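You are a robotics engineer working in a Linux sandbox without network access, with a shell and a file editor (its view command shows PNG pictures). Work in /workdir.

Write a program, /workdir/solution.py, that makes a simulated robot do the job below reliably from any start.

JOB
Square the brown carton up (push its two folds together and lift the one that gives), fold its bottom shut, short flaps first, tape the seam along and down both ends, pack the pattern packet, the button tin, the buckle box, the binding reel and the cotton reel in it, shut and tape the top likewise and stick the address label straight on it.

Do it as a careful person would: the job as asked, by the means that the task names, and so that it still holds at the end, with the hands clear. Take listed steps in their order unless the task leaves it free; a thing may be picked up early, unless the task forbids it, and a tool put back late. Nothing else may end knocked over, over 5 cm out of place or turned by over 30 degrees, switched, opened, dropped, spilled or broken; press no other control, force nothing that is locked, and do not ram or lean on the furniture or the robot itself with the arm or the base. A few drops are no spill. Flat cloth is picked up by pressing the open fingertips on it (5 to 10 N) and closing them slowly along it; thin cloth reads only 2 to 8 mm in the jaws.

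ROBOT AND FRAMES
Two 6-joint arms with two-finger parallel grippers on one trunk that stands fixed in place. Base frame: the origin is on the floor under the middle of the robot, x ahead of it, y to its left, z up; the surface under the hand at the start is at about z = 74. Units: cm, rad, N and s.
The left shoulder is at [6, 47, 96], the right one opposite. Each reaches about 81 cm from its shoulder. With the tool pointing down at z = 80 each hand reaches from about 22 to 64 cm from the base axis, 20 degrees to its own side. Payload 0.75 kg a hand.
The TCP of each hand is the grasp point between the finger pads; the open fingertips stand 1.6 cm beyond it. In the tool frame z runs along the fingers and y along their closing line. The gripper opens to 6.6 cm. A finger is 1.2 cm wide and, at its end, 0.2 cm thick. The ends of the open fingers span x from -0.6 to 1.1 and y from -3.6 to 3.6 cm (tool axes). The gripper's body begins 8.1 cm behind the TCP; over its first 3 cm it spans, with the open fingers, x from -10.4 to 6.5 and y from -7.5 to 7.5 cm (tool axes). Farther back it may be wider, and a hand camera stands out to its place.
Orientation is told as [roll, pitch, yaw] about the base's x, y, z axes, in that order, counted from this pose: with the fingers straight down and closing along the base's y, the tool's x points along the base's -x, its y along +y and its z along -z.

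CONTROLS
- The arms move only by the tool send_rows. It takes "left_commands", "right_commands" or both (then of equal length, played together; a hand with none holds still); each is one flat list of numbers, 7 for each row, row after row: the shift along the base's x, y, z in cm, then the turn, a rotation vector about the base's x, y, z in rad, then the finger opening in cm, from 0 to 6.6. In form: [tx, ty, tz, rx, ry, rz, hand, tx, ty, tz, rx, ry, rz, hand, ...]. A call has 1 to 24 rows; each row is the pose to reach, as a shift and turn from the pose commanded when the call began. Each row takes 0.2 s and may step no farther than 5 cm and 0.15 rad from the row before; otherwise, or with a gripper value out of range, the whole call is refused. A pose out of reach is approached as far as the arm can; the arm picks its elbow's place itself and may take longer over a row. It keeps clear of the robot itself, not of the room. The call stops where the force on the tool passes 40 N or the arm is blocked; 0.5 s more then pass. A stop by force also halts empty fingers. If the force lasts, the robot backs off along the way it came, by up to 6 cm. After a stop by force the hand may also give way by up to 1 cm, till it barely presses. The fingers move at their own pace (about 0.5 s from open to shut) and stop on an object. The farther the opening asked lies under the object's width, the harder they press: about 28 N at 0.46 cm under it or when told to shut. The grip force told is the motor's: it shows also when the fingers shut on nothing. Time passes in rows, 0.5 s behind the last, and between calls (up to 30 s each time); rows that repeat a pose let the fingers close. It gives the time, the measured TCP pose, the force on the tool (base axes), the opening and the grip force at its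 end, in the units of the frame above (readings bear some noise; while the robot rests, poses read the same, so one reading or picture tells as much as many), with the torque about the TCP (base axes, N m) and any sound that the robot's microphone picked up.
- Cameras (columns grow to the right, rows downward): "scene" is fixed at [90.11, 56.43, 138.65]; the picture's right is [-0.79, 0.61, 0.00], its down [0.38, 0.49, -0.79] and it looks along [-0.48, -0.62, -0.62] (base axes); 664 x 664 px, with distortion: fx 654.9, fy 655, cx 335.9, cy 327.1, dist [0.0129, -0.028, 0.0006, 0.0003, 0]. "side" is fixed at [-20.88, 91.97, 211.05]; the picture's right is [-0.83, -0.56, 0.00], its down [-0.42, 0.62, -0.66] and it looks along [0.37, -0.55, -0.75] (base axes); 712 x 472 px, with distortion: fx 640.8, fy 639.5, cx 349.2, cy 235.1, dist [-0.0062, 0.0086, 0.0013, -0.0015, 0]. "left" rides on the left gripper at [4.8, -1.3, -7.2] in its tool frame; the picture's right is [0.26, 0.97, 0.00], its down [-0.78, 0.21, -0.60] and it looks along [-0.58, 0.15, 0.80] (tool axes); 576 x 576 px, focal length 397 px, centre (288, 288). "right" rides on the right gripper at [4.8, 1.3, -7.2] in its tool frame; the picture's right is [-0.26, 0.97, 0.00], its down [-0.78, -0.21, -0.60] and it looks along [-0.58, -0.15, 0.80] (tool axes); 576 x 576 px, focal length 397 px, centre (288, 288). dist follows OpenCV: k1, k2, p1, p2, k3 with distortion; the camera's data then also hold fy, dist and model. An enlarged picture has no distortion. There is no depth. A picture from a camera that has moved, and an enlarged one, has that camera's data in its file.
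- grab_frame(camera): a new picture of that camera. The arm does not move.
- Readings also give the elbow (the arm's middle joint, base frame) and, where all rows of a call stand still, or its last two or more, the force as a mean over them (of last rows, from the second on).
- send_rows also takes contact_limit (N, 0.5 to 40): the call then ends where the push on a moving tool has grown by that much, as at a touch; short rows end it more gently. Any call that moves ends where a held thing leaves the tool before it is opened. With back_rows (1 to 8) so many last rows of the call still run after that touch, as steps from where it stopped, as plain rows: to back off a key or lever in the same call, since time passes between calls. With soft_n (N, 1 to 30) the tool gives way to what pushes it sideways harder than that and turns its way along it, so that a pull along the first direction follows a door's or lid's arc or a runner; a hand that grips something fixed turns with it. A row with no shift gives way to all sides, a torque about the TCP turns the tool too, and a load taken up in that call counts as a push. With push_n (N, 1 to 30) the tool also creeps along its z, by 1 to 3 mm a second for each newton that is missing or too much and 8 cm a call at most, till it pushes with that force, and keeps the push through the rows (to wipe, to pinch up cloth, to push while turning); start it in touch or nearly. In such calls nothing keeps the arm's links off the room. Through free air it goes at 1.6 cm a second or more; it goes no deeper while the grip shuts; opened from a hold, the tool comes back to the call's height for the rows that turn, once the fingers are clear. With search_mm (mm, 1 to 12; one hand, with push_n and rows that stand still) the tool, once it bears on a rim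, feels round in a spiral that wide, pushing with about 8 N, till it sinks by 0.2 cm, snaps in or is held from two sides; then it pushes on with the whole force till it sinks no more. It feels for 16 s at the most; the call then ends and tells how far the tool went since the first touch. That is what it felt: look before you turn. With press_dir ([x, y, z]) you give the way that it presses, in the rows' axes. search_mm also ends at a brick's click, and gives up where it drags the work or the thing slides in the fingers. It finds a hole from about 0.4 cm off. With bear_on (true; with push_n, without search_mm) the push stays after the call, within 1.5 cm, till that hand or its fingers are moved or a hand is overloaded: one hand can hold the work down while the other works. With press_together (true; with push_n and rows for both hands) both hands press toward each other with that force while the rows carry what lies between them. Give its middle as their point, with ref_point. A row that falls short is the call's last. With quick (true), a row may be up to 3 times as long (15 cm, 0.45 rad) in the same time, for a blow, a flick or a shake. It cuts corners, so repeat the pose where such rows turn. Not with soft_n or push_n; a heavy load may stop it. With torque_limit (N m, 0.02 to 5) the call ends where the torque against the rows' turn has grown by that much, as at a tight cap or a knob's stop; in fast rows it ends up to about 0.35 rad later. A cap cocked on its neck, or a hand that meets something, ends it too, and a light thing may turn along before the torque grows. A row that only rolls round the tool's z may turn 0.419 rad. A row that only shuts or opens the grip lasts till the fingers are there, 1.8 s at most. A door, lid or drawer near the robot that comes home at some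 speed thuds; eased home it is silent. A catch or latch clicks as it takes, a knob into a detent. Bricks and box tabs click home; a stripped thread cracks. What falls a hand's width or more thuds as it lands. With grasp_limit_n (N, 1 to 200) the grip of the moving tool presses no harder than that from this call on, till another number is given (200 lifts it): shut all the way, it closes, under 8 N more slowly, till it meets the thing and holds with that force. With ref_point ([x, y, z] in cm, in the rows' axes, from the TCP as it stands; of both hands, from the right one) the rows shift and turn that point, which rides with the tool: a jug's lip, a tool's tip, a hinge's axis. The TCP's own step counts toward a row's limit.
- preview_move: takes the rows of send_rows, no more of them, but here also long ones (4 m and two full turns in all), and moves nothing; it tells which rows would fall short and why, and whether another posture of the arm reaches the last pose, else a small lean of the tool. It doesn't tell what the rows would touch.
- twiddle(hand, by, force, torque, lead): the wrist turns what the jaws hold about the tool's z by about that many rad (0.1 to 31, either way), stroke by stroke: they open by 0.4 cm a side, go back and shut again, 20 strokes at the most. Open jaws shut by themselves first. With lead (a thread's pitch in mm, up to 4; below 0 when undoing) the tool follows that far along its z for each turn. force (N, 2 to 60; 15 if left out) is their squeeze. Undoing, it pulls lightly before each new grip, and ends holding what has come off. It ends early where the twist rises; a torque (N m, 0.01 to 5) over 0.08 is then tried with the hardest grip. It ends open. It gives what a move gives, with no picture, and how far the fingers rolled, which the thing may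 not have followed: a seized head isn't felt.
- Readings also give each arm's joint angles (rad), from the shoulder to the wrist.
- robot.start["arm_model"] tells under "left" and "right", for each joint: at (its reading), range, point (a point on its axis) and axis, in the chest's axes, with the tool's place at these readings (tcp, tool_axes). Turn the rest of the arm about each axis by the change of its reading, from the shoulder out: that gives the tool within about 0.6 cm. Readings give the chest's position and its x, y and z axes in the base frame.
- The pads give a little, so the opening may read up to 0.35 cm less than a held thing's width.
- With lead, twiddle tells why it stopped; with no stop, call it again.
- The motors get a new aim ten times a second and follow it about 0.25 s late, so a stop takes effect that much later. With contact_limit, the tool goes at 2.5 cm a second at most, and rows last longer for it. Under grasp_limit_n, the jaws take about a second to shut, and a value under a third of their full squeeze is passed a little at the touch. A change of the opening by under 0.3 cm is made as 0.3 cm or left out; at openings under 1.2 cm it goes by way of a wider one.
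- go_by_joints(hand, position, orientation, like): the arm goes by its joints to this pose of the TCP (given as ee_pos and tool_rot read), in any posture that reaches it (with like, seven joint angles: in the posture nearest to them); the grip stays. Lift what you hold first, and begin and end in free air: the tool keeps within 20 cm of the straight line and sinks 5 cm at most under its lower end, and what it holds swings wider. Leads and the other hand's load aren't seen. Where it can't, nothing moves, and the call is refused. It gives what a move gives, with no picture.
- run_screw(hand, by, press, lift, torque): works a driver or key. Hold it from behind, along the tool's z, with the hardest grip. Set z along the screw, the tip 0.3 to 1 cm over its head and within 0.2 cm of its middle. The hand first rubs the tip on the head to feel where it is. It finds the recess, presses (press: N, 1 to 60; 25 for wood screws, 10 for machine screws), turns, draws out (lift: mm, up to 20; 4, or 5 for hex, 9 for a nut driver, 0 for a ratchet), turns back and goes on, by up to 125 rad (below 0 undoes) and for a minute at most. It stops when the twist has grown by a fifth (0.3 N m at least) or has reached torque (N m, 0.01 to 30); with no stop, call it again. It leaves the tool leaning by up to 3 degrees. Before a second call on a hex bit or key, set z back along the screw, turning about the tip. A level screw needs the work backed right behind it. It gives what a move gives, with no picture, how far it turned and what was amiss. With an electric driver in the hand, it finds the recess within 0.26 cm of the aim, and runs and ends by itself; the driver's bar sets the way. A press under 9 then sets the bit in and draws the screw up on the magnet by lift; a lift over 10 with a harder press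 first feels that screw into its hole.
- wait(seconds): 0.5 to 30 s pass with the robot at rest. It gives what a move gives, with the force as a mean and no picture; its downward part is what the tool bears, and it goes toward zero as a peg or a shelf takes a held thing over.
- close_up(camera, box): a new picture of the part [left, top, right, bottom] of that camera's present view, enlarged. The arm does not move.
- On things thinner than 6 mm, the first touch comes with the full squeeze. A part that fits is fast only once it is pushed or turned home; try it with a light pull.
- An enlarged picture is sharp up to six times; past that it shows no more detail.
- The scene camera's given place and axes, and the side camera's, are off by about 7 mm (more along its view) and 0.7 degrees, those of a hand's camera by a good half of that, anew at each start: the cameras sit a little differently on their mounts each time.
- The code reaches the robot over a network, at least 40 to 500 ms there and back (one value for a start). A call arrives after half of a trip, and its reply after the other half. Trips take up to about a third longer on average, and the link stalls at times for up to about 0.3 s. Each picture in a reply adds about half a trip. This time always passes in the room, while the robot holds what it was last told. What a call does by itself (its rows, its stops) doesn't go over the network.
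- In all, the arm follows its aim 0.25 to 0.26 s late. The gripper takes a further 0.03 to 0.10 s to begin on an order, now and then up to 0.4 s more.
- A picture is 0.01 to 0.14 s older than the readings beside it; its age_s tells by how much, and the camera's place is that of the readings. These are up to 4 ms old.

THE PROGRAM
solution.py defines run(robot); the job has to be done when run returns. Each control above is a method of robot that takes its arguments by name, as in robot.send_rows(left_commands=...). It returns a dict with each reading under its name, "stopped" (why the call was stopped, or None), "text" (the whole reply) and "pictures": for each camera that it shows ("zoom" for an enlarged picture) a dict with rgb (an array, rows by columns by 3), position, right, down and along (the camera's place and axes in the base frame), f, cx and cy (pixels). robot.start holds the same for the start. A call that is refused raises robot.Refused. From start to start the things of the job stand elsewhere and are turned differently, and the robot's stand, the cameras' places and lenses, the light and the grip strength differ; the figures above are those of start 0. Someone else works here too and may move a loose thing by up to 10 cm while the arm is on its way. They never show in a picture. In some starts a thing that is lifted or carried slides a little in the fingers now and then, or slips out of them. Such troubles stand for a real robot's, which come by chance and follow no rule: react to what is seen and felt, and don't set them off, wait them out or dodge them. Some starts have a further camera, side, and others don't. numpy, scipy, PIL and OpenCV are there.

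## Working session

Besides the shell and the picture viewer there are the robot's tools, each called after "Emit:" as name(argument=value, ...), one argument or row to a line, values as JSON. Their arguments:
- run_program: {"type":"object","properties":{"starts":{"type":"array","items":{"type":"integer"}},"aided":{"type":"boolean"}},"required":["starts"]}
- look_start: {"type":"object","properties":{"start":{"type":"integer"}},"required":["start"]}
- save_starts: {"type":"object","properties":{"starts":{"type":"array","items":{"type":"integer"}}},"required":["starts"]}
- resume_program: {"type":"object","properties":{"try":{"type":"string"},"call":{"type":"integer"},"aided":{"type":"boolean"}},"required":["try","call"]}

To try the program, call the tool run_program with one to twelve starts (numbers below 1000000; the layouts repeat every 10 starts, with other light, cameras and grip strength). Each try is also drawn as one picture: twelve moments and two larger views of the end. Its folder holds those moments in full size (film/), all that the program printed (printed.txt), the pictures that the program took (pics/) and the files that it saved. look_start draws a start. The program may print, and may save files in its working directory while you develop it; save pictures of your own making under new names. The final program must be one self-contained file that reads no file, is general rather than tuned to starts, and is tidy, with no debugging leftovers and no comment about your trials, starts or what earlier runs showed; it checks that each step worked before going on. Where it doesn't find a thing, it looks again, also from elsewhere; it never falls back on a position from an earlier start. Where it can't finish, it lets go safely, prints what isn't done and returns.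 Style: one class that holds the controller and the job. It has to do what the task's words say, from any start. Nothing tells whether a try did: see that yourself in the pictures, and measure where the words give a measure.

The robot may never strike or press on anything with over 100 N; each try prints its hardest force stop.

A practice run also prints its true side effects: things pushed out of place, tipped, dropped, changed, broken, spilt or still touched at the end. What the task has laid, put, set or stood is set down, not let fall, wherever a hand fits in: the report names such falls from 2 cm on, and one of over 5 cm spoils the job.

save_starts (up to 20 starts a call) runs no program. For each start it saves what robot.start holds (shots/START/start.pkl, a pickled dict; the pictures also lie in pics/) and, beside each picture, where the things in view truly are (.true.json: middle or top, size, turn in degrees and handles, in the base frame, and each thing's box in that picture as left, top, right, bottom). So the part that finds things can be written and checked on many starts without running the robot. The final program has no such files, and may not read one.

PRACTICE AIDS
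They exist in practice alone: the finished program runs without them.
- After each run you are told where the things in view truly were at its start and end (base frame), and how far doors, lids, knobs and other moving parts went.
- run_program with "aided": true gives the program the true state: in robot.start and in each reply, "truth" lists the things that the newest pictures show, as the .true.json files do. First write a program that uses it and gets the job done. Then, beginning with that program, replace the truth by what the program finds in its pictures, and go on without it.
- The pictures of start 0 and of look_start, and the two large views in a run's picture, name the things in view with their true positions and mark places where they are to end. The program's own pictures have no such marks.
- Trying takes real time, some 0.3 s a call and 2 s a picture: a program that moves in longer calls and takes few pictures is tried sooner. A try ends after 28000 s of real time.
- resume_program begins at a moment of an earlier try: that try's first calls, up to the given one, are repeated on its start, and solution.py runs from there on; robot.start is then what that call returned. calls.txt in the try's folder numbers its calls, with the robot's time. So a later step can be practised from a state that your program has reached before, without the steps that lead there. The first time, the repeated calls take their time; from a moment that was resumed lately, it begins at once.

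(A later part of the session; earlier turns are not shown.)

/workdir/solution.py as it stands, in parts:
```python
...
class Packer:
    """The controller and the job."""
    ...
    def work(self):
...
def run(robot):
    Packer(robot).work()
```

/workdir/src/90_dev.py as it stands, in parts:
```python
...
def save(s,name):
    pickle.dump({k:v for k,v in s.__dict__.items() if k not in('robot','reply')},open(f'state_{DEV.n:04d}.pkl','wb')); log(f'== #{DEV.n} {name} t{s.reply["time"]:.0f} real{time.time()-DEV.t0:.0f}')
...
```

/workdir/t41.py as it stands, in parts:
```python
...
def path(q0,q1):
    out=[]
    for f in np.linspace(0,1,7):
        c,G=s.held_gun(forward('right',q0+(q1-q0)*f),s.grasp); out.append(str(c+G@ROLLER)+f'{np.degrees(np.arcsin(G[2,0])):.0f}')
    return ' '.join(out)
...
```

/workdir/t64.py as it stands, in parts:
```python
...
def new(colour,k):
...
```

View /workdir/v/ends0.png

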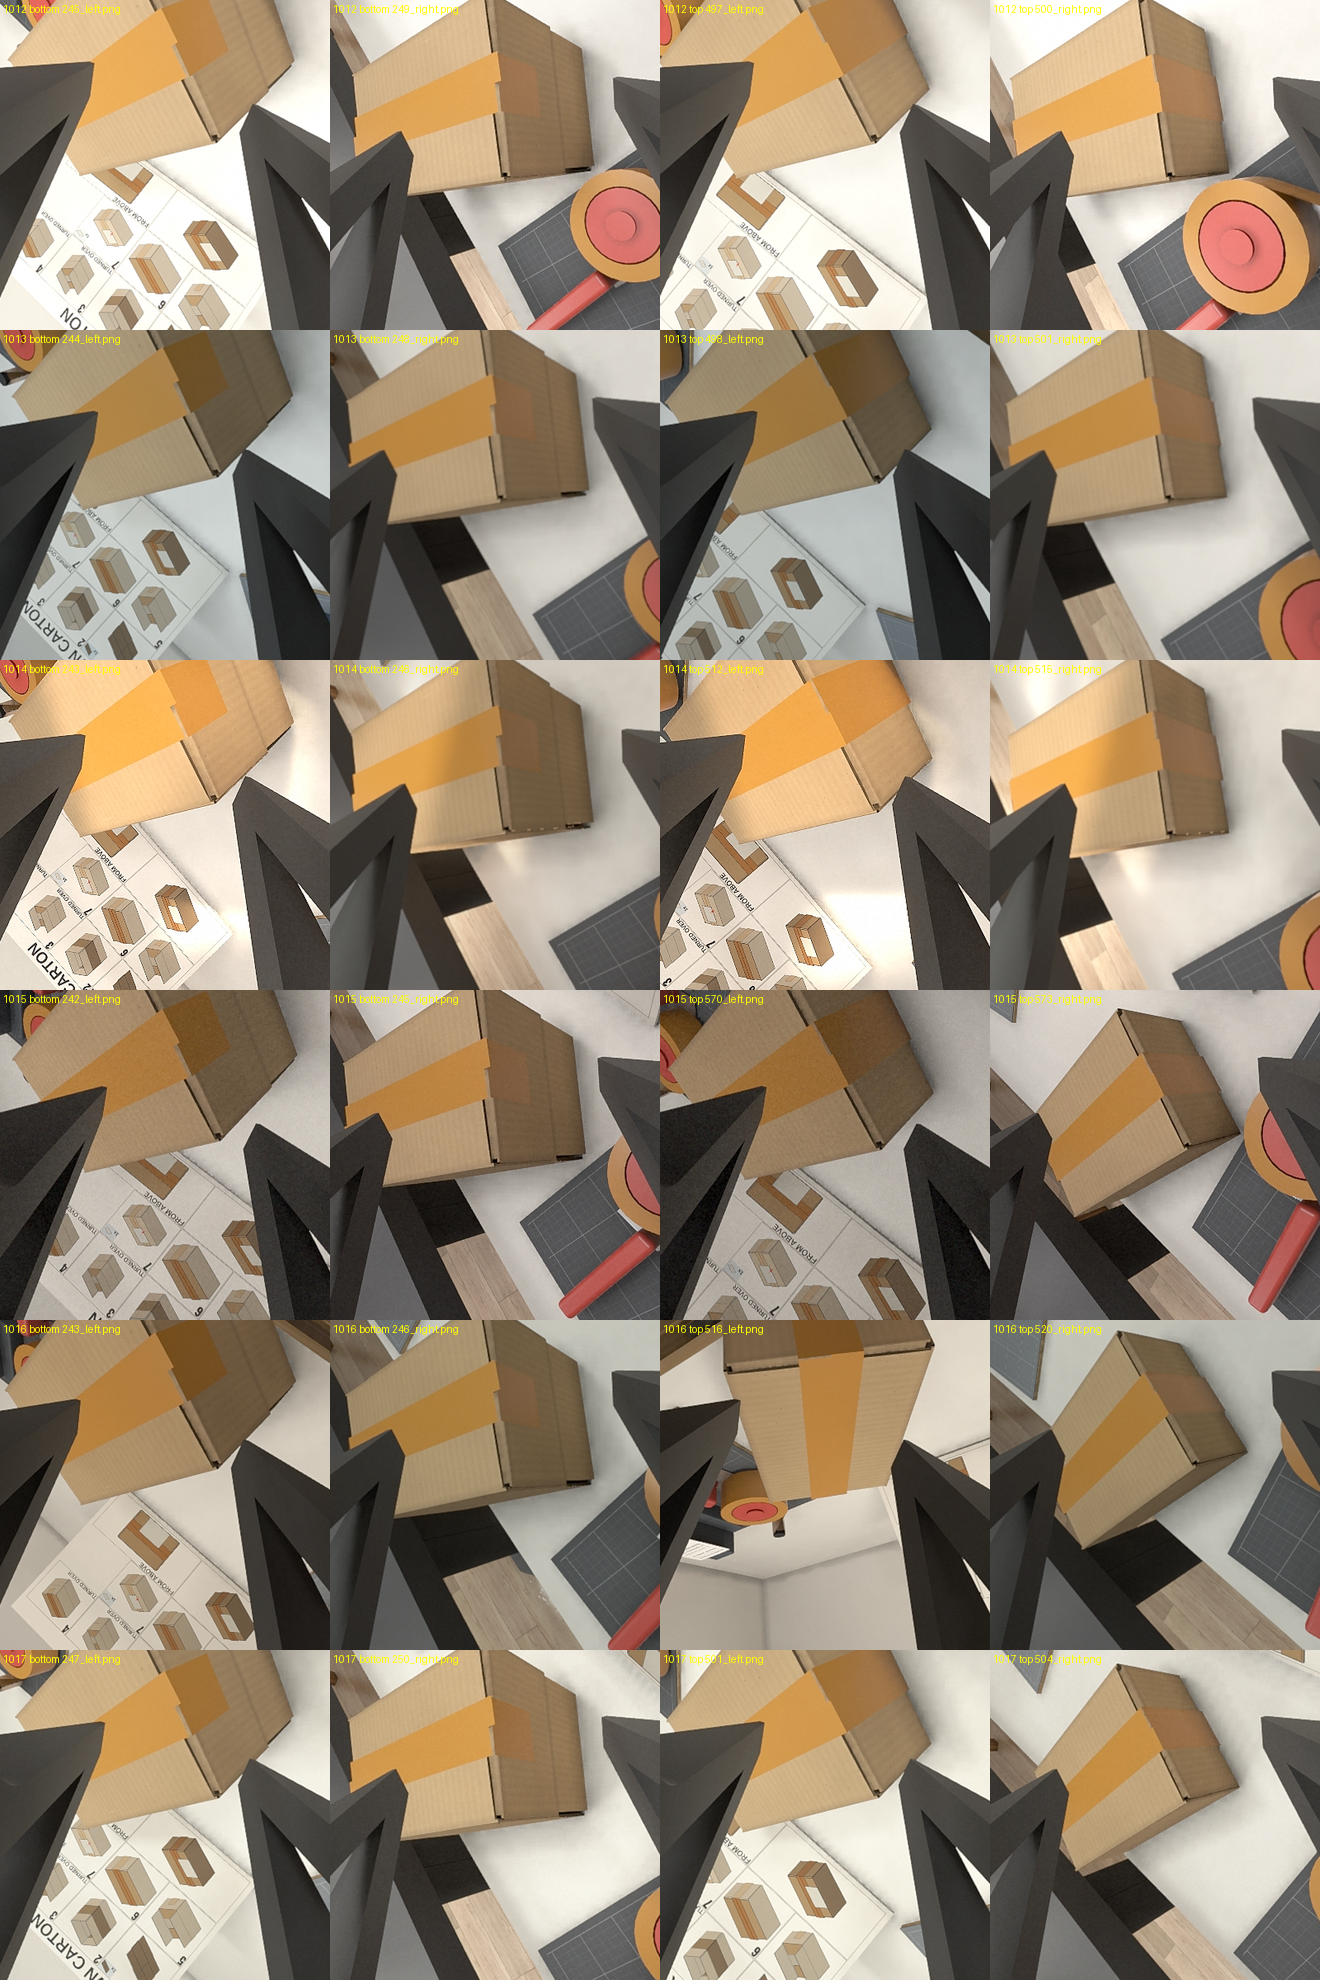

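View /workdir/v/ends1.png

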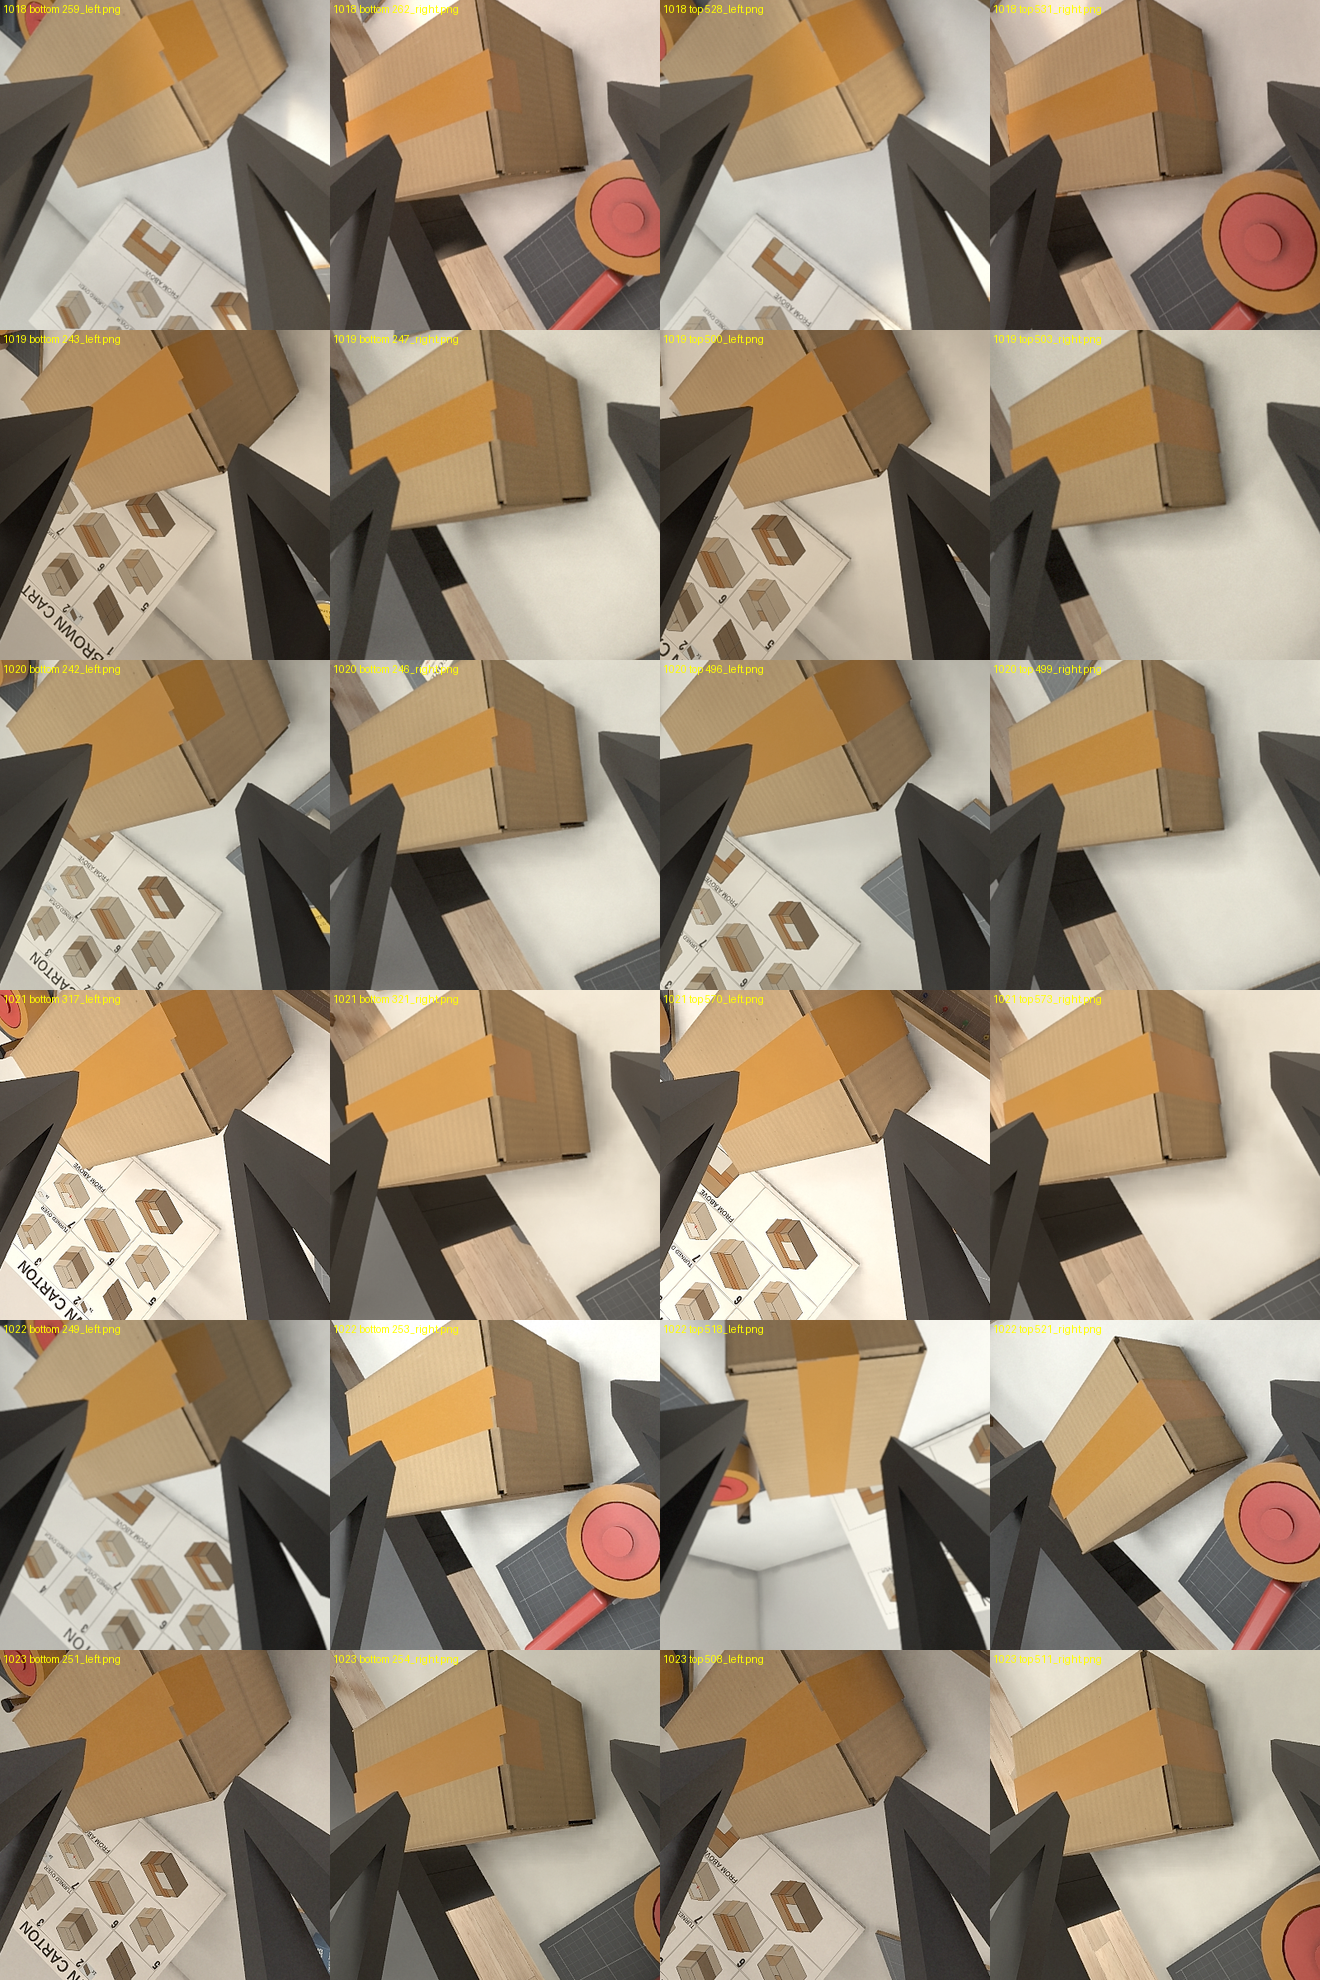

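```bash
cd /workdir; cat > tp3.py <<'E'
import glob,os,re
from PIL import Image, ImageDraw
S=400; im=Image.new('RGB',(6*S,4*S))
for n,s in enumerate(range(1012,1024)):
    fs=sorted((f for f in glob.glob(f'runs/082_start{s}/pics/*.png') if '/000_' not in f),key=lambda f:int(os.path.basename(f).split('_')[0]))
    k=''.join(os.path.basename(f).split('_')[1][0] for f in fs)
    print(s,k)
    m=list(re.finditer(r'lll(zzzzzz+)r',k))[-1]
    for j in (0,1):
        a=Image.open(fs[m.start(1)+j]).convert('RGB'); t=S/max(a.size); a=a.resize((int(a.size[0]*t),int(a.size[1]*t)),Image.LANCZOS)
        ImageDraw.Draw(a).text((3,3),str(s),fill=(255,255,0)); im.paste(a,((n%3*2+j)*S,n//3*S))
im.resize((1920,1280),Image.LANCZOS).save('v/full.png')
E
python3 tp3.py; cmp solution.py runs/082_start1012/solution.py && echo "solution.py is the tried file"
```

```text
1012 zzzzlllllllrrrrrrrzzzzzzzzzzzzzzzzzzzzzzzzzzzzzzrzzrzzrzzrzzlllrzzzzzzlrzzzzzzlllzzzzlllzzzzlllzzzzlllzzzzlllzzzzzzzzzzrzzrzzrzzrzzlllrzzzzzzlrzzrzzrzzzzlzz
1013 zzzzlllllllrrrrrrrzzzzzzzzzzzzzzzzzzzzzzzzzzzzzzrzzrzzrzzrzzlllrzzzzzzlrzzzzzzlllzzzzlllzzzzlllzzzzlllzzzzlllzzzzzzzzzzrzzrzzrzzrzzlllrzzzzzzlrzzrzzrzzzzlzz
1014 zzzzlllllllrrrrrrrzzzzzzzzzzzzzzzzzzzzzzzzzzzzzzrzzrzzrzzrzzlllrzzzzzzlrzzzzzzlllzzzzzzlllzzzzlllzzzzlllzzzzlllzzzzlllzzzzzzzzzzrzzrzzrzzrzzlllrzzzzzzlrzzrzzrzzzzlzz
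1015 zzzzlllllllrrrrrrrzzzzzzzzzzzzzzzzzzzzzzzzzzzzrzzrzzrzzrzzlllrzzzzzzlrzzzzzzlllzzzzlllzzzzlllzzzzlllzzzzlllzzzzzzzzzzrzzrzzrzzrzzlllrzzzzrzzrzzrzzrzzlllrzzzzzzlrzzrzzrzzzzlzz
1016 zzzzlllllllrrrrrrrzzzzzzzzzzzzzzzzzzzzzzzzzzzzzzrzzrzzrzzrzzlllrzzzzzzlrzzzzzzlllzzzzlllzzzzlllzzzzlllzzzzlllzzzzzzlllzzzzzzzzzzrzzrzzrzzrzzlllrzzzzzzlrzzrzzrzzzzlzz
1017 zzzzlllllllrrrrrrrzzzzzzzzzzzzzzzzzzzzzzzzzzzzzzrzzrzzrzzrzzlllrzzzzzzlrzzzzzzlllzzzzlllzzzzlllzzzzlllzzzzlllzzzzzzzzzzrzzrzzrzzrzzlllrzzzzzzlrzzrzzrzzzzlzz
1018 zzzzlllllllrrrrrrrzzzzzzzzzzzzzzzzzzzzzzzzzzzzzzrrzzrzzrzzrzzlllrzzzzzzlrzzzzzzlllzzzzlllzzzzlllzzzzlllzzzzlllzzzzlllzzzzzzzzzzrzzrzzrzzrzzlllrzzzzzzlrzzrzzrzzzzlzz
1019 zzzzlllllllrrrrrrrzzzzrzzzzzzzzzzzzzzzzzzzzzzzzzzrzzrzzrzzrzzlllrzzzzzzlrzzzzzzlllzzzzlllzzzzlllzzzzlllzzzzlllzzzzzzzzzzrzzrzzrzzrzzlllrzzzzzzlrzzrrzzrzzzzlzz
1020 zzzzlllllllrrrrrrrzzzzzzzzzzzzzzzzzzzzzzzzzzzzzzrzzrzzrzzrzzlllrzzzzzzlrzzzzzzlllzzzzlllzzzzlllzzzzlllzzzzlllzzzzzzzzzzrzzrzzrzzrzzlllrzzzzzzlrzzrrzzrzzzzlzz
1021 zzzzlllllllrrrrrrrzzzzzzzzzzzzzzzzzzzzzzzzzzzzzzrzzrzzrzzrzzlllrzzzzrzzrzzrzzrzzlllrzzzzzzlrzzzzzzlllzzzzlllzzzzlllzzzzlllzzzzlllzzzzzzzzzzrzzrzzrzzrzzlllrzzzzzzlrzzrzzrzzzzlzz
1022 zzzzlllllllrrrrrrrzzzzzzzzzzzzzzzzzzzzzzzzzzzzzzrzzrzzrzzrzzlllrzzzzzzlrzzzzzzlllzzzzlllzzzzlllzzzzlllzzzzlllzzzzlllzzzzzzzzzzrzzrzzrzzrzzlllrzzzzzzlrzzrzzrzzzzlzz
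1023 zzzzlllllllrrrrrrrzzzzrzzzzzzzzzzzzzzzzzzzzzzzzzzrzzrzzrzzrzzlllrzzzzzzlrzzzzzzlllzzzzlllzzzzllllzzzzlllzzzzlllzzzzzzzzzzrzzrzzrzzrzzlllrzzzzzzlrzzrrzzrzzzzlzz
solution.py is the tried file
```

View /workdir/v/full.png

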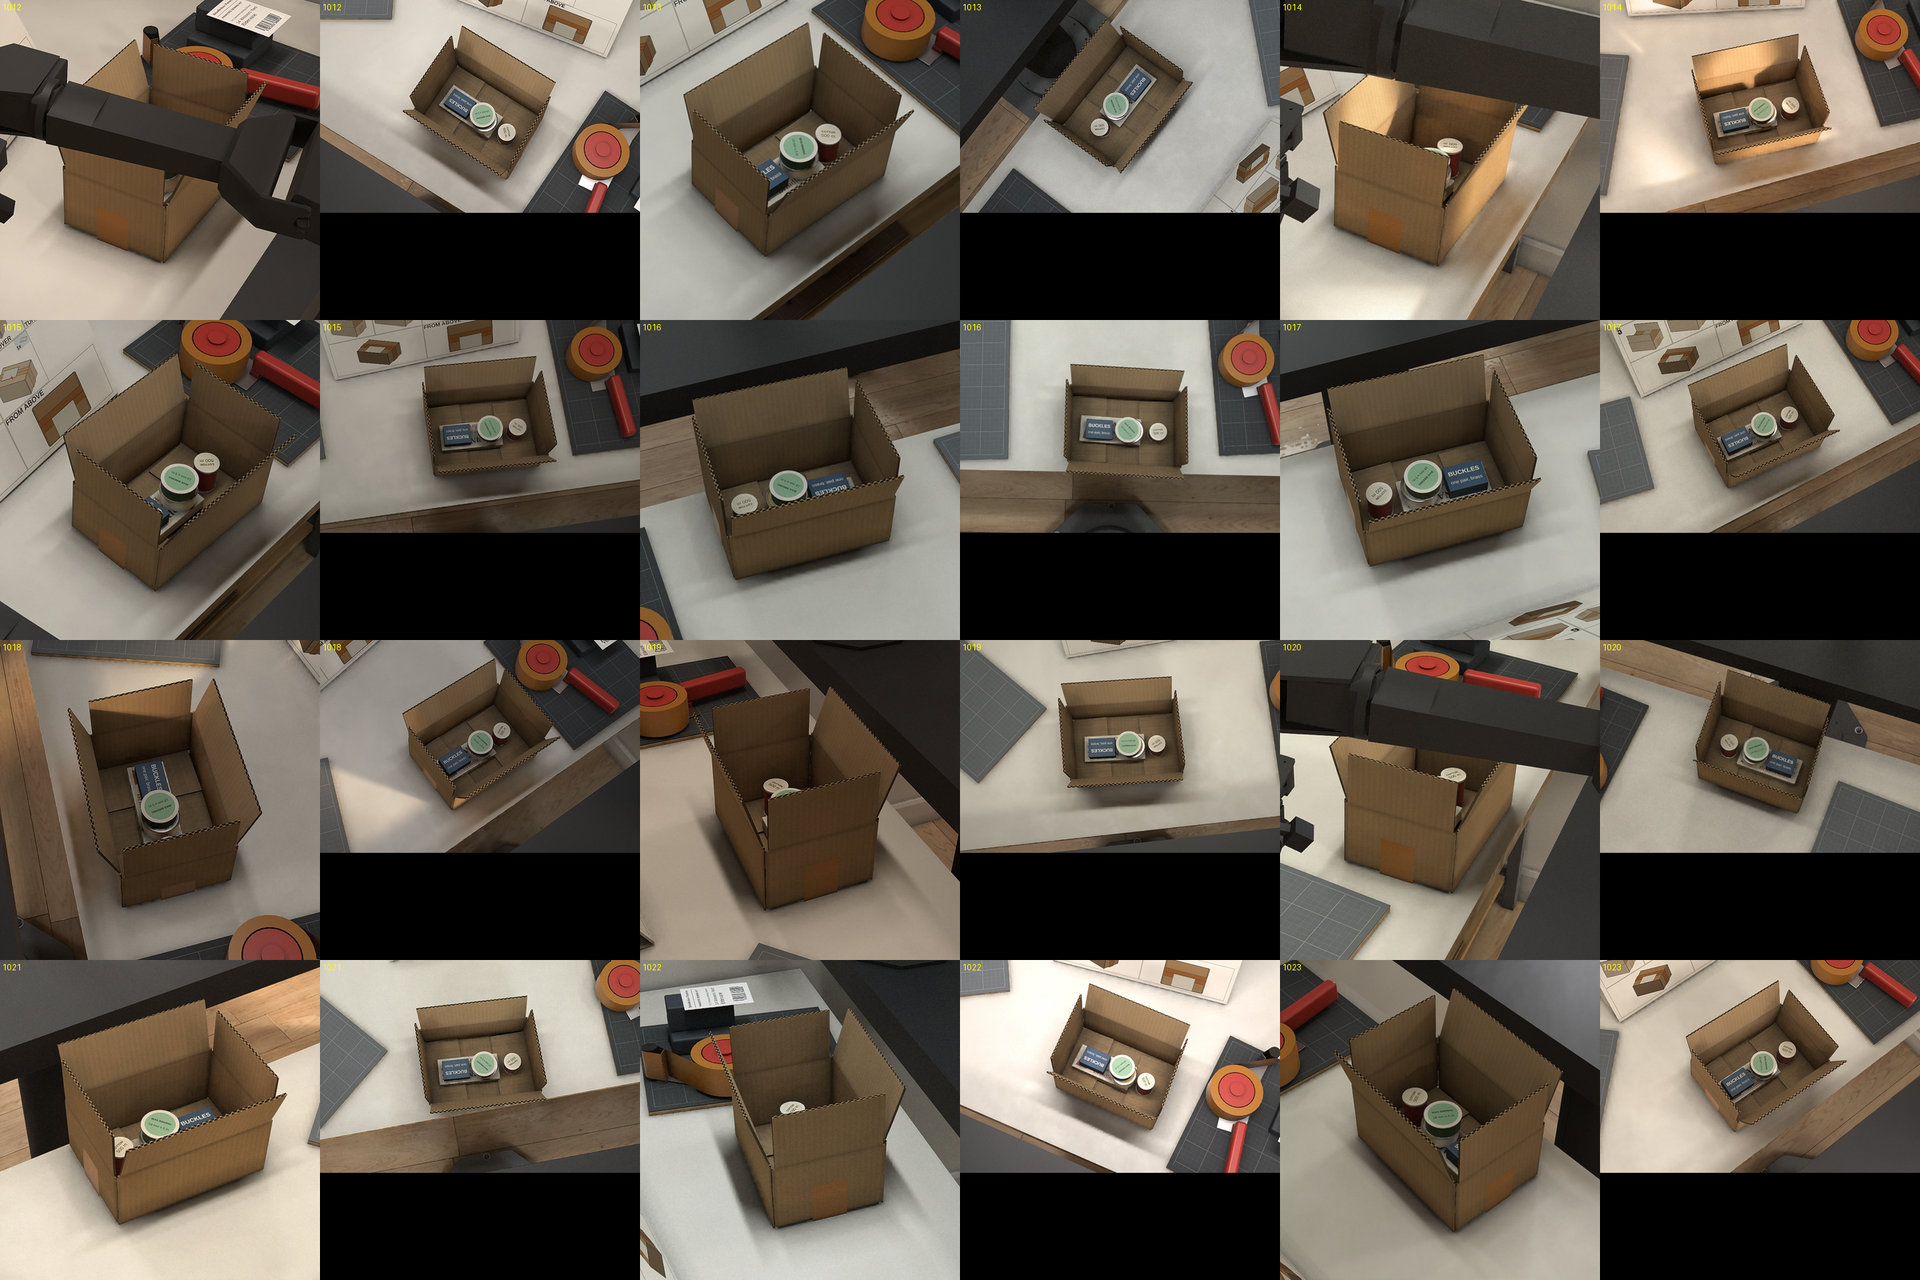

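```bash
cd /workdir; cat > tp4.py <<'E'
import glob,os,re
from PIL import Image, ImageDraw
S=300; im=Image.new('RGB',(6*S,4*S)); im2=Image.new('RGB',(6*S,4*S))
for n,s in enumerate((1014,1016,1018,1022)):
    fs=sorted((f for f in glob.glob(f'runs/082_start{s}/pics/*.png') if '/000_' not in f),key=lambda f:int(os.path.basename(f).split('_')[0]))
    k=''.join(os.path.basename(f).split('_')[1][0] for f in fs)
    ms=list(re.finditer(r'(?<=z)lll(?=z)',k))
    print(s,[[os.path.basename(fs[m.start()+j])[:3] for j in range(3)] for m in ms])
    for c,m in enumerate(ms):
        for I,j in ((im,2),(im2,-2)):
            a=Image.open(fs[m.start()+j]).convert('RGB'); t=S/max(a.size); a=a.resize((int(a.size[0]*t),int(a.size[1]*t)),Image.LANCZOS)
            ImageDraw.Draw(a).text((3,3),f'{s} '+os.path.basename(fs[m.start()+j]),fill=(255,255,0)); I.paste(a,(c*S,n*S))
im.save('v/picks.png'); im2.save('v/picks2.png')
E
python3 tp4.py; grep -n "def " solution.py | sed -n '/roll_tape/,$p'; sed -n '/    def pick/,/    def label/p' solution.py | head -150
```

```text
1014 [['280', '281', '285'], ['297', '298', '302'], ['319', '320', '324'], ['341', '342', '347'], ['362', '363', '367'], ['382', '383', '388']]
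1016 [['280', '281', '285'], ['303', '304', '308'], ['325', '326', '330'], ['347', '348', '352'], ['369', '370', '374'], ['386', '387', '390']]
1018 [['296', '297', '301'], ['318', '319', '324'], ['341', '342', '346'], ['361', '362', '367'], ['376', '377', '381'], ['398', '399', '403']]
1022 [['287', '288', '292'], ['309', '310', '314'], ['331', '332', '337'], ['352', '353', '358'], ['367', '368', '372'], ['389', '390', '394']]
1437:    def roll_tape(self, extra):
1444:        def on(a, z, facing, lean, force=0.0, clear=0.0):
1454:        def roll(*stops):
1468:        def align():
1479:        def lay(facing, force, *spots):
1529:    def shows_tape(self):
1531:        def contrast(view, spot, normal):
1555:    def tape(self):
1583:    def packing_place(self):
1585:        def spare(place):
1592:    def turn_over(self, yaw=90):
1601:        def hug(middle, twist, roll, force=0.0, clear=0.0):
1634:    def spread(self):
1636:        def push(angle, clear=0.0, force=0.0, rise=0.0):
1654:    def whereabouts(self):
1660:    def put_in(self, good, sought, nudge):
1662:        def putting():
1668:        def taking(x, y, yaw, support=BOARD, free=np.full(GRID.shape[:2], 9.0)):
1672:            def option(T, aside, pitch):
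1691:        def approach(x, y, yaw):
1695:        def held():
1735:    def pack_one(self, name):
1737:        def shown(sought):
1760:    def pack(self):
1766:    def shut_top(self):
1785:    def by_label(centre, way, rise=0.0, back=0.0, gap=None):
1790:    def take_label(self):
1792:        def approach(x, y, yaw):
1815:    def label(self):
1817:        def site(*hands):
1822:        def over(a, b, height=1.5, force=0.0):
1827:        def dab(a, b):
1830:        def lies_straight():
1870:    def steps(self):
1881:    def let_go(self):
1893:    def work(self):
1905:def run(robot):
```

View /workdir/v/picks.png

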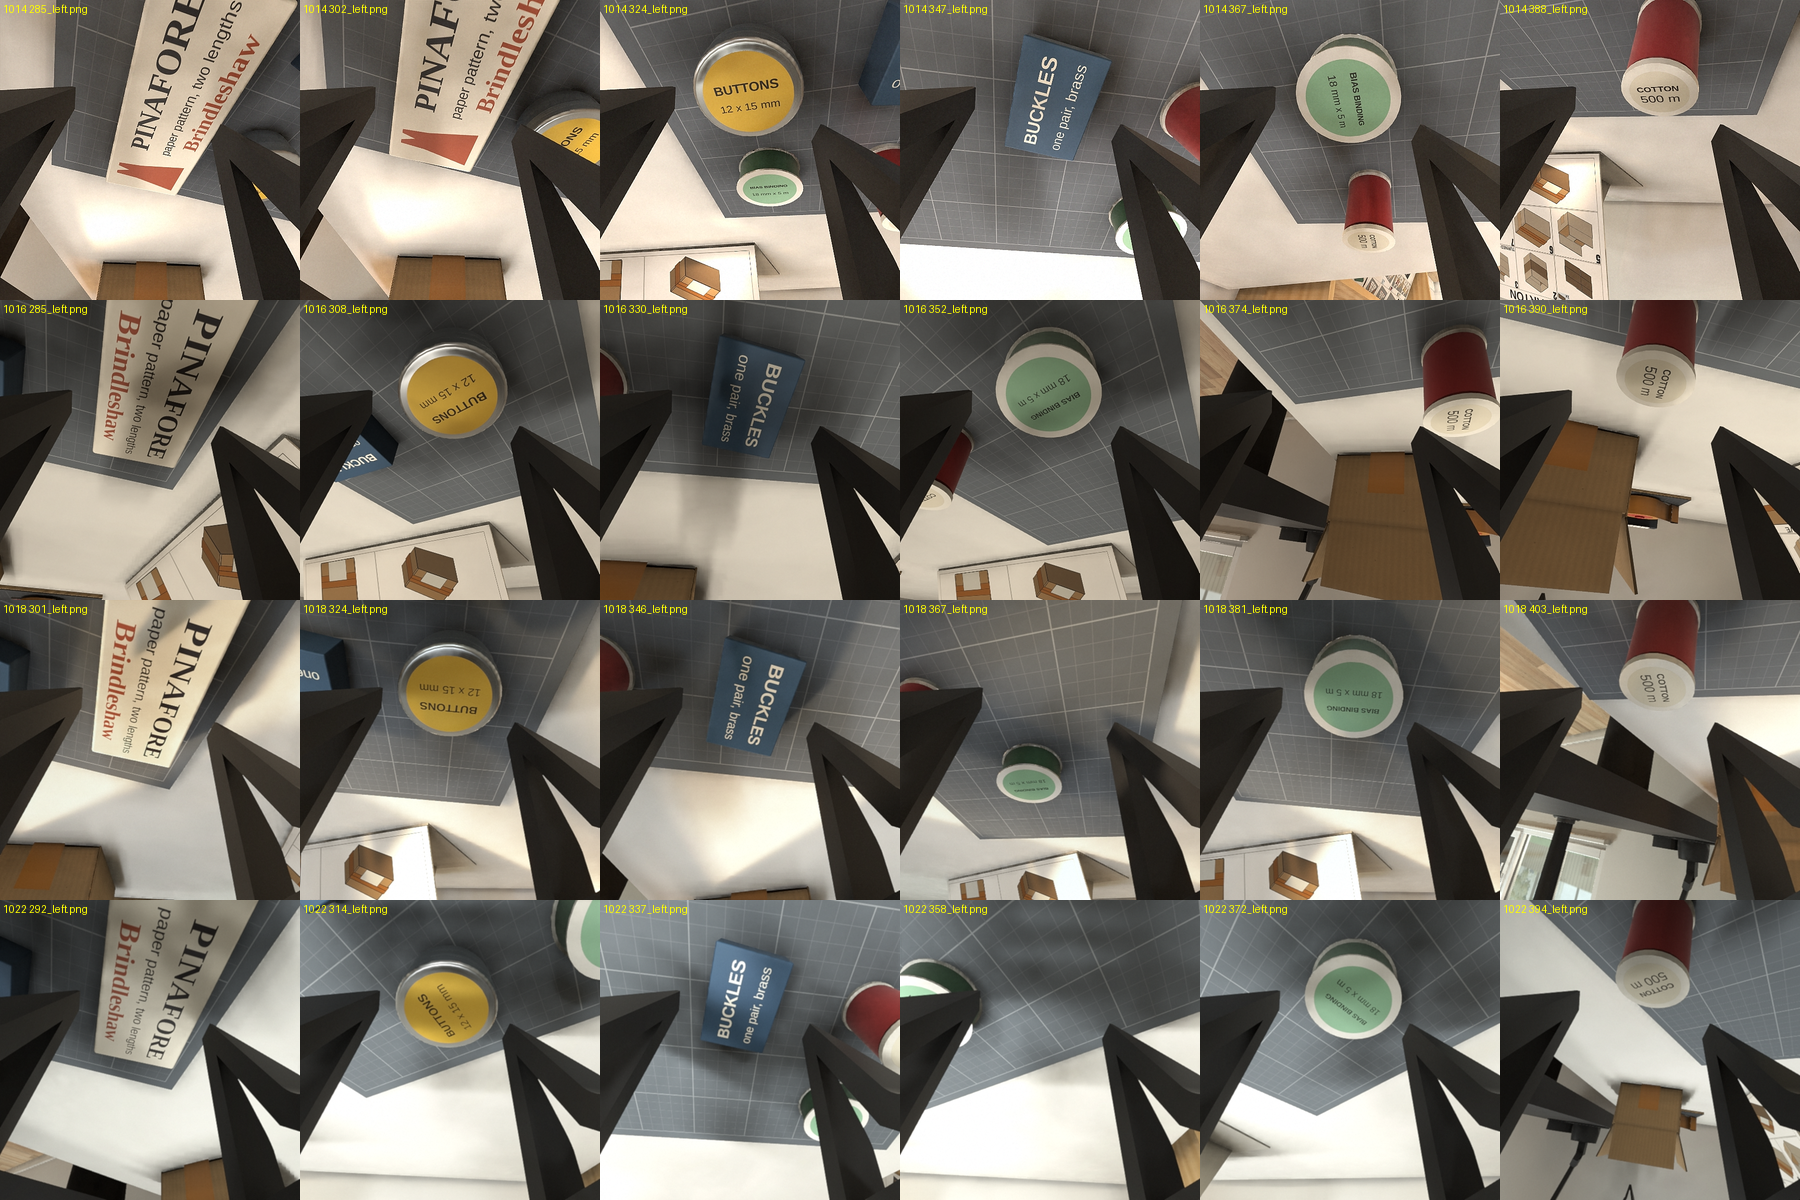

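View /workdir/v/picks2.png

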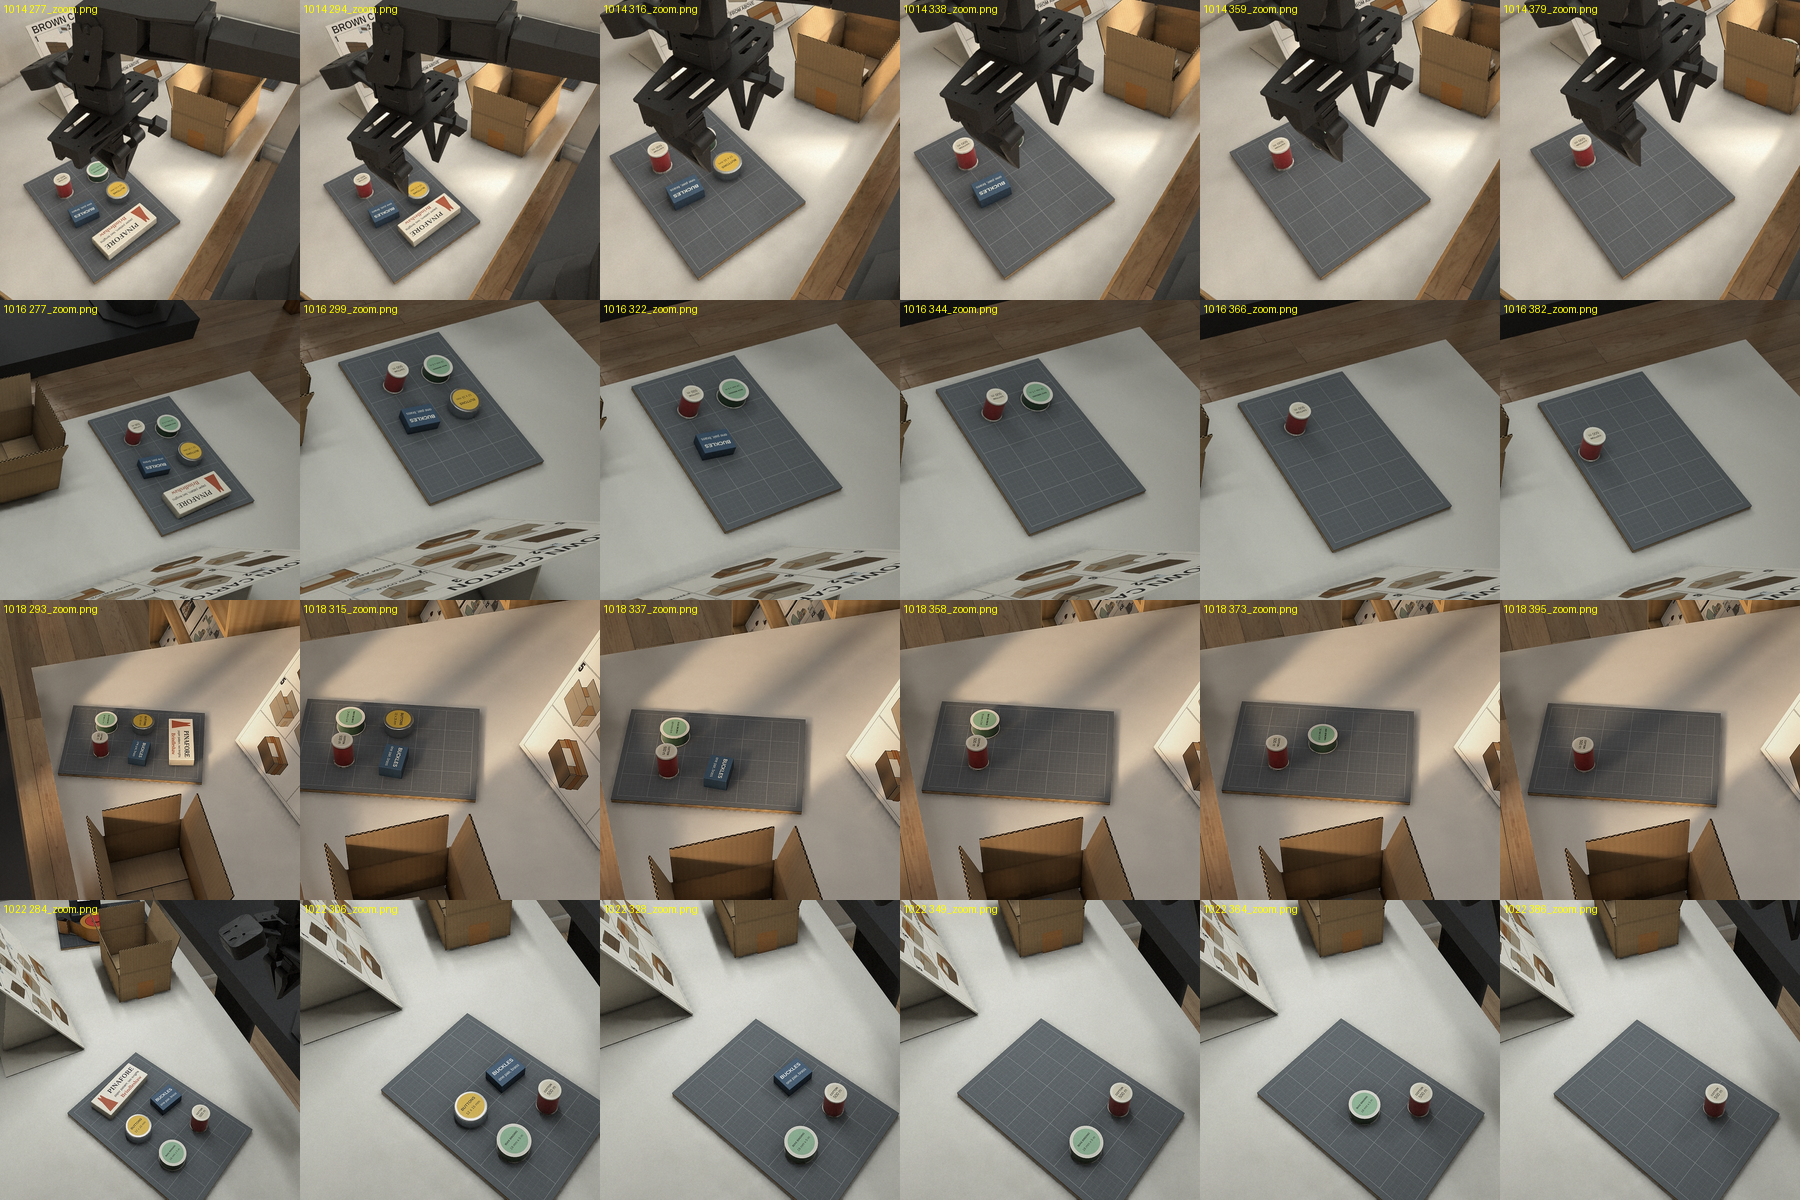

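```bash
cd /workdir; n=0; m=0; for d in runs/*/; do [ -f $d/pics/000_scene.png ] || continue; n=$((n+1)); [ -f $d/pics/000_side.png ] || { m=$((m+1)); echo $d; }; done; echo tries $n without-side $m; n=0; m=0; for d in shots/*/; do n=$((n+1)); ls $d/pics | grep -q side || m=$((m+1)); done; echo shots $n without-side $m; grep -n "self.fixed\|\"side\"" solution.py; grep -ln -i "noside\|no_side" *.py *.sh runs/*/solution.py 2>/dev/null | head -20
```

```text
tries 249 without-side 0
shots 30 without-side 0
587:        self.fixed = [camera for camera in self.lens if camera not in HANDS]
856:        views = [self.view(camera, around, reach) for camera in self.fixed]
901:            before = {camera: self.snap(camera, middle, 26) for camera in self.fixed}
910:                      for camera in self.fixed}
915:        self.fixed = [camera for camera in self.fixed if mounts[camera][1] < 0.1]
916:        self.mount.update({camera: mounts[camera][0] for camera in self.fixed})
936:        views = [self.view(camera, middle, reach) for camera in self.fixed]
1349:        views = [self.view(camera, self.pose("right")[0], 20) for camera in ("right", *self.fixed)]
1381:            place = self.close_in(TAPE_GUN, "right", self.gun, approach, self.fixed)
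1400:                if self.still_there(TAPE_GUN, "right", place, self.fixed):
1540:        top, views, ends = self.rim + UP * 0.25, [self.view(camera, self.rim) for camera in self.fixed], {}
1744:                views = [self.view(camera, *self.whereabouts()) for camera in self.fixed]
1801:            place = self.close_in(ADDRESS_LABEL, "right", place, approach, self.fixed)
1834:            views += [self.view(camera, centre, 14) for camera in self.fixed]
```

```bash
cd /workdir; grep -n -i "side\b" *.py *.sh 2>/dev/null | grep -i -E "pop|del |mask|hide|blind|only|not in|!= *.side" | head -20; echo ---; grep -l -E "pop\(.side|!= *.side.|ONE_CAM|SCENE_ONLY|BLIND" runs/*/solution.py | head -30; echo ---; stat -c '%y %n' old/final082.py runs/082_start1012/printed.txt runs/082_start1023/printed.txt runs/081*/printed.txt runs/076*/printed.txt | sort | cut -c12-19,36-; sed -n 575,600p solution.py; sed -n 890,920p solution.py; tail -42 solution.py
```

```text
---
---
16:35:37 runs/076_start1007/printed.txt
16:48:25 runs/076_start1010/printed.txt
16:48:43 runs/076_start1008/printed.txt
16:49:45 runs/076_start1009/printed.txt
16:50:15 runs/076_start1000/printed.txt
16:50:30 runs/076_start1001/printed.txt
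16:50:42 runs/076_start1011/printed.txt
16:51:59 runs/076_start1003/printed.txt
16:54:15 runs/076_start1006/printed.txt
16:54:48 runs/076_start1005/printed.txt
16:56:47 runs/076_start1002/printed.txt
16:57:32 runs/076_start1004/printed.txt
20:33:21 runs/081_start247/printed.txt
20:33:21 runs/081_start207/printed.txt
20:33:21 runs/081_start245/printed.txt
20:33:22 runs/081_start193/printed.txt
20:34:07 runs/081_start250/printed.txt
20:34:09 runs/081_start244/printed.txt
20:34:11 runs/081_start235/printed.txt
20:34:12 runs/081_start252/printed.txt
20:49:18 old/final082.py
21:24:31 runs/082_start1023/printed.txt
21:25:37 runs/082_start1012/printed.txt
        self.slip, self.offset = ({h: np.zeros(6) for h in HANDS} for _ in range(2))
        for h in HANDS:
            self.adopt(h, anew=True)
        self.gap, self.lost, self.picked = {h: OPEN for h in HANDS}, set(), []
        self.blocks = {"stand": (vec(0, 0, 0), heading(0), 18, 70, 84),
                       "far side": (vec(82, 0, 0), heading(0), 18, 35, 101)}
        self.white, self.mount, self.lens = {}, {}, {}
        for camera, picture in robot.start["pictures"].items():
            view = self.seen(camera, picture)
            self.mount[camera] = np.zeros(6)
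            self.lens[camera] = SimpleNamespace(origin=view.origin, axes=view.axes, f=view.f,
                                                centre=view.centre, size=view.light.shape[::-1])
        self.fixed = [camera for camera in self.lens if camera not in HANDS]
        self.free = self.rim = self.along = self.shear = self.flaps = None
        self.grasp = self.gun = self.rest = self.taped = self.fallen = None

    # ---------------------------------------------------------------- moving the arms

    def joints(self, hand):
        """The true joint angles: those that are read, and their offsets."""
        return np.delete(vec(*self.reply[hand + "_joint angles"]), 2) + self.offset[hand]

    def pose(self, hand):
        return forward(hand, self.joints(hand))

    def tips(self, hand, edge=0.0, side=0.0):
        """Whether a thing still lies where it was seen, now that the hand is about to take it."""
        views = [self.view(camera, vec(*place[:2], sought.height)) for camera in (hand, *cameras)]
        x, against, length = match(views, sought.masks, sought.shape, [place], [1, 1, 5, 0.2], (1.2,))
        return against < 0.3 and length > 3 and np.linalg.norm(x[:2] - place[:2]) < 1.1

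    def calibrate(self):
        """From many views of the flat carton, learn the errors of arms and cameras, and where the table is free."""
        for _ in range(3):
            self.park(*HANDS)
            carton = self.find(FLAT_CARTON, "left", vec(42, 0, TABLE))
            middle, series = vec(*carton[:2], TABLE) - heading(carton[2]) * WIDE / 2, {}
            before = {camera: self.snap(camera, middle, 26) for camera in self.fixed}
            for hand in HANDS:
                series[hand] = []
                for q in sorted(self.varied(self.outlooks(hand, middle, 27), 7), key=lambda q: q[5]):
                    self.swing(**{hand: (*forward(hand, q), OPEN)})
                    series[hand].append(self.snap(hand))
                self.park(hand)
            carton, errors, against = arm_errors(series, carton)
            mounts = {camera: camera_error([before[camera], self.snap(camera, middle, 26)], lying(*carton))
                      for camera in self.fixed}
            if against < 0.06 and min(doubt for _, doubt in mounts.values()) < 0.1:
                break
        else:
            raise RuntimeError("the views of the flat carton do not agree")
        self.fixed = [camera for camera in self.fixed if mounts[camera][1] < 0.1]
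        self.mount.update({camera: mounts[camera][0] for camera in self.fixed})
        maps = []
        for hand in HANDS:
            self.offset[hand], self.mount[hand] = np.radians(errors[hand][:6]), errors[hand][6:]
            self.adopt(hand)
                return
        raise RuntimeError("the label is not seen lying straight on the top")

    # ---------------------------------------------------------------- the job

    def steps(self):
        return [("find the carton", self.calibrate),
                ("square the carton up", self.square),
                ("fold the bottom shut", self.fold_bottom),
                ("tape the bottom", self.tape),
                ("turn the carton over", self.turn_over),
                ("pack the goods", self.pack),
                ("shut the top", self.shut_top),
                ("tape the top", self.tape),
                ("stick the label on", self.label)]

    def let_go(self):
        """Put the tape gun back if it is in the hand, open both hands and take them clear."""
        if "right" in self.load:
            with suppress(Exception):
                self.return_gun()
        for hand in HANDS:
            with suppress(Exception):
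                self.adopt(hand)
                self.grip(hand, OPEN)
                self.move(2, **{hand: self.shifted(hand, UP * 4 - self.aim[hand][1][:, 2] * 6)})
                self.park(hand)

    def work(self):
        steps = self.steps()
        for done, (_, step) in enumerate(steps):
            try:
                step()
            except Exception as why:
                self.let_go()
                print(f"Stopped: {why}. Not done: {'; '.join(name for name, _ in steps[done:])}.")
                return
        print("The carton is packed, taped and labelled.")


def run(robot):
    Packer(robot).work()
```

```bash
cd /workdir; grep -h -E "fixed *= " runs/*/solution.py | sort | uniq -c; grep -l -E "fixed *= *\[.scene.\]|fixed\[:1\]|fixed.remove" runs/*/solution.py *.py | head -40; grep -h -E "[\"']side[\"']" runs/*/solution.py | sort | uniq -c | sort -rn | head -20; nproc
```

```text
    181         self.fixed = [camera for camera in self.fixed if mounts[camera][1] < 0.1]
    181         self.fixed = [camera for camera in self.lens if camera not in HANDS]
      4     s.swing(**park); snap('empty',('scene','side'))
      4             if i%3==0: snap(f'{h}{i}',('scene','side'),s.tips(h)-R[:,2]*2)
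      1     s.note('free',c,15); shot(s,c+t*10,7); shot(s,c-t*10,7); shot(s,c,15,'side')
2
```

```bash
cd /workdir; python3 - <<'E'
s=open('old/final082.py').read()
old="def run(robot):\n    Packer(robot).work()\n"
assert s.endswith(old)
new='''def run(robot):
    if "truth" in robot.start:
        robot.start["pictures"].pop("side", None)
    packer = Packer(robot)
    print("fixed cameras:", packer.fixed)
    packer.work()
'''
open('solution.py','w').write(s[:-len(old)]+new)
E
python3 -m py_compile solution.py && tail -7 solution.py
```

```text
def run(robot):
    if "truth" in robot.start:
        robot.start["pictures"].pop("side", None)
    packer = Packer(robot)
    print("fixed cameras:", packer.fixed)
    packer.work()
```

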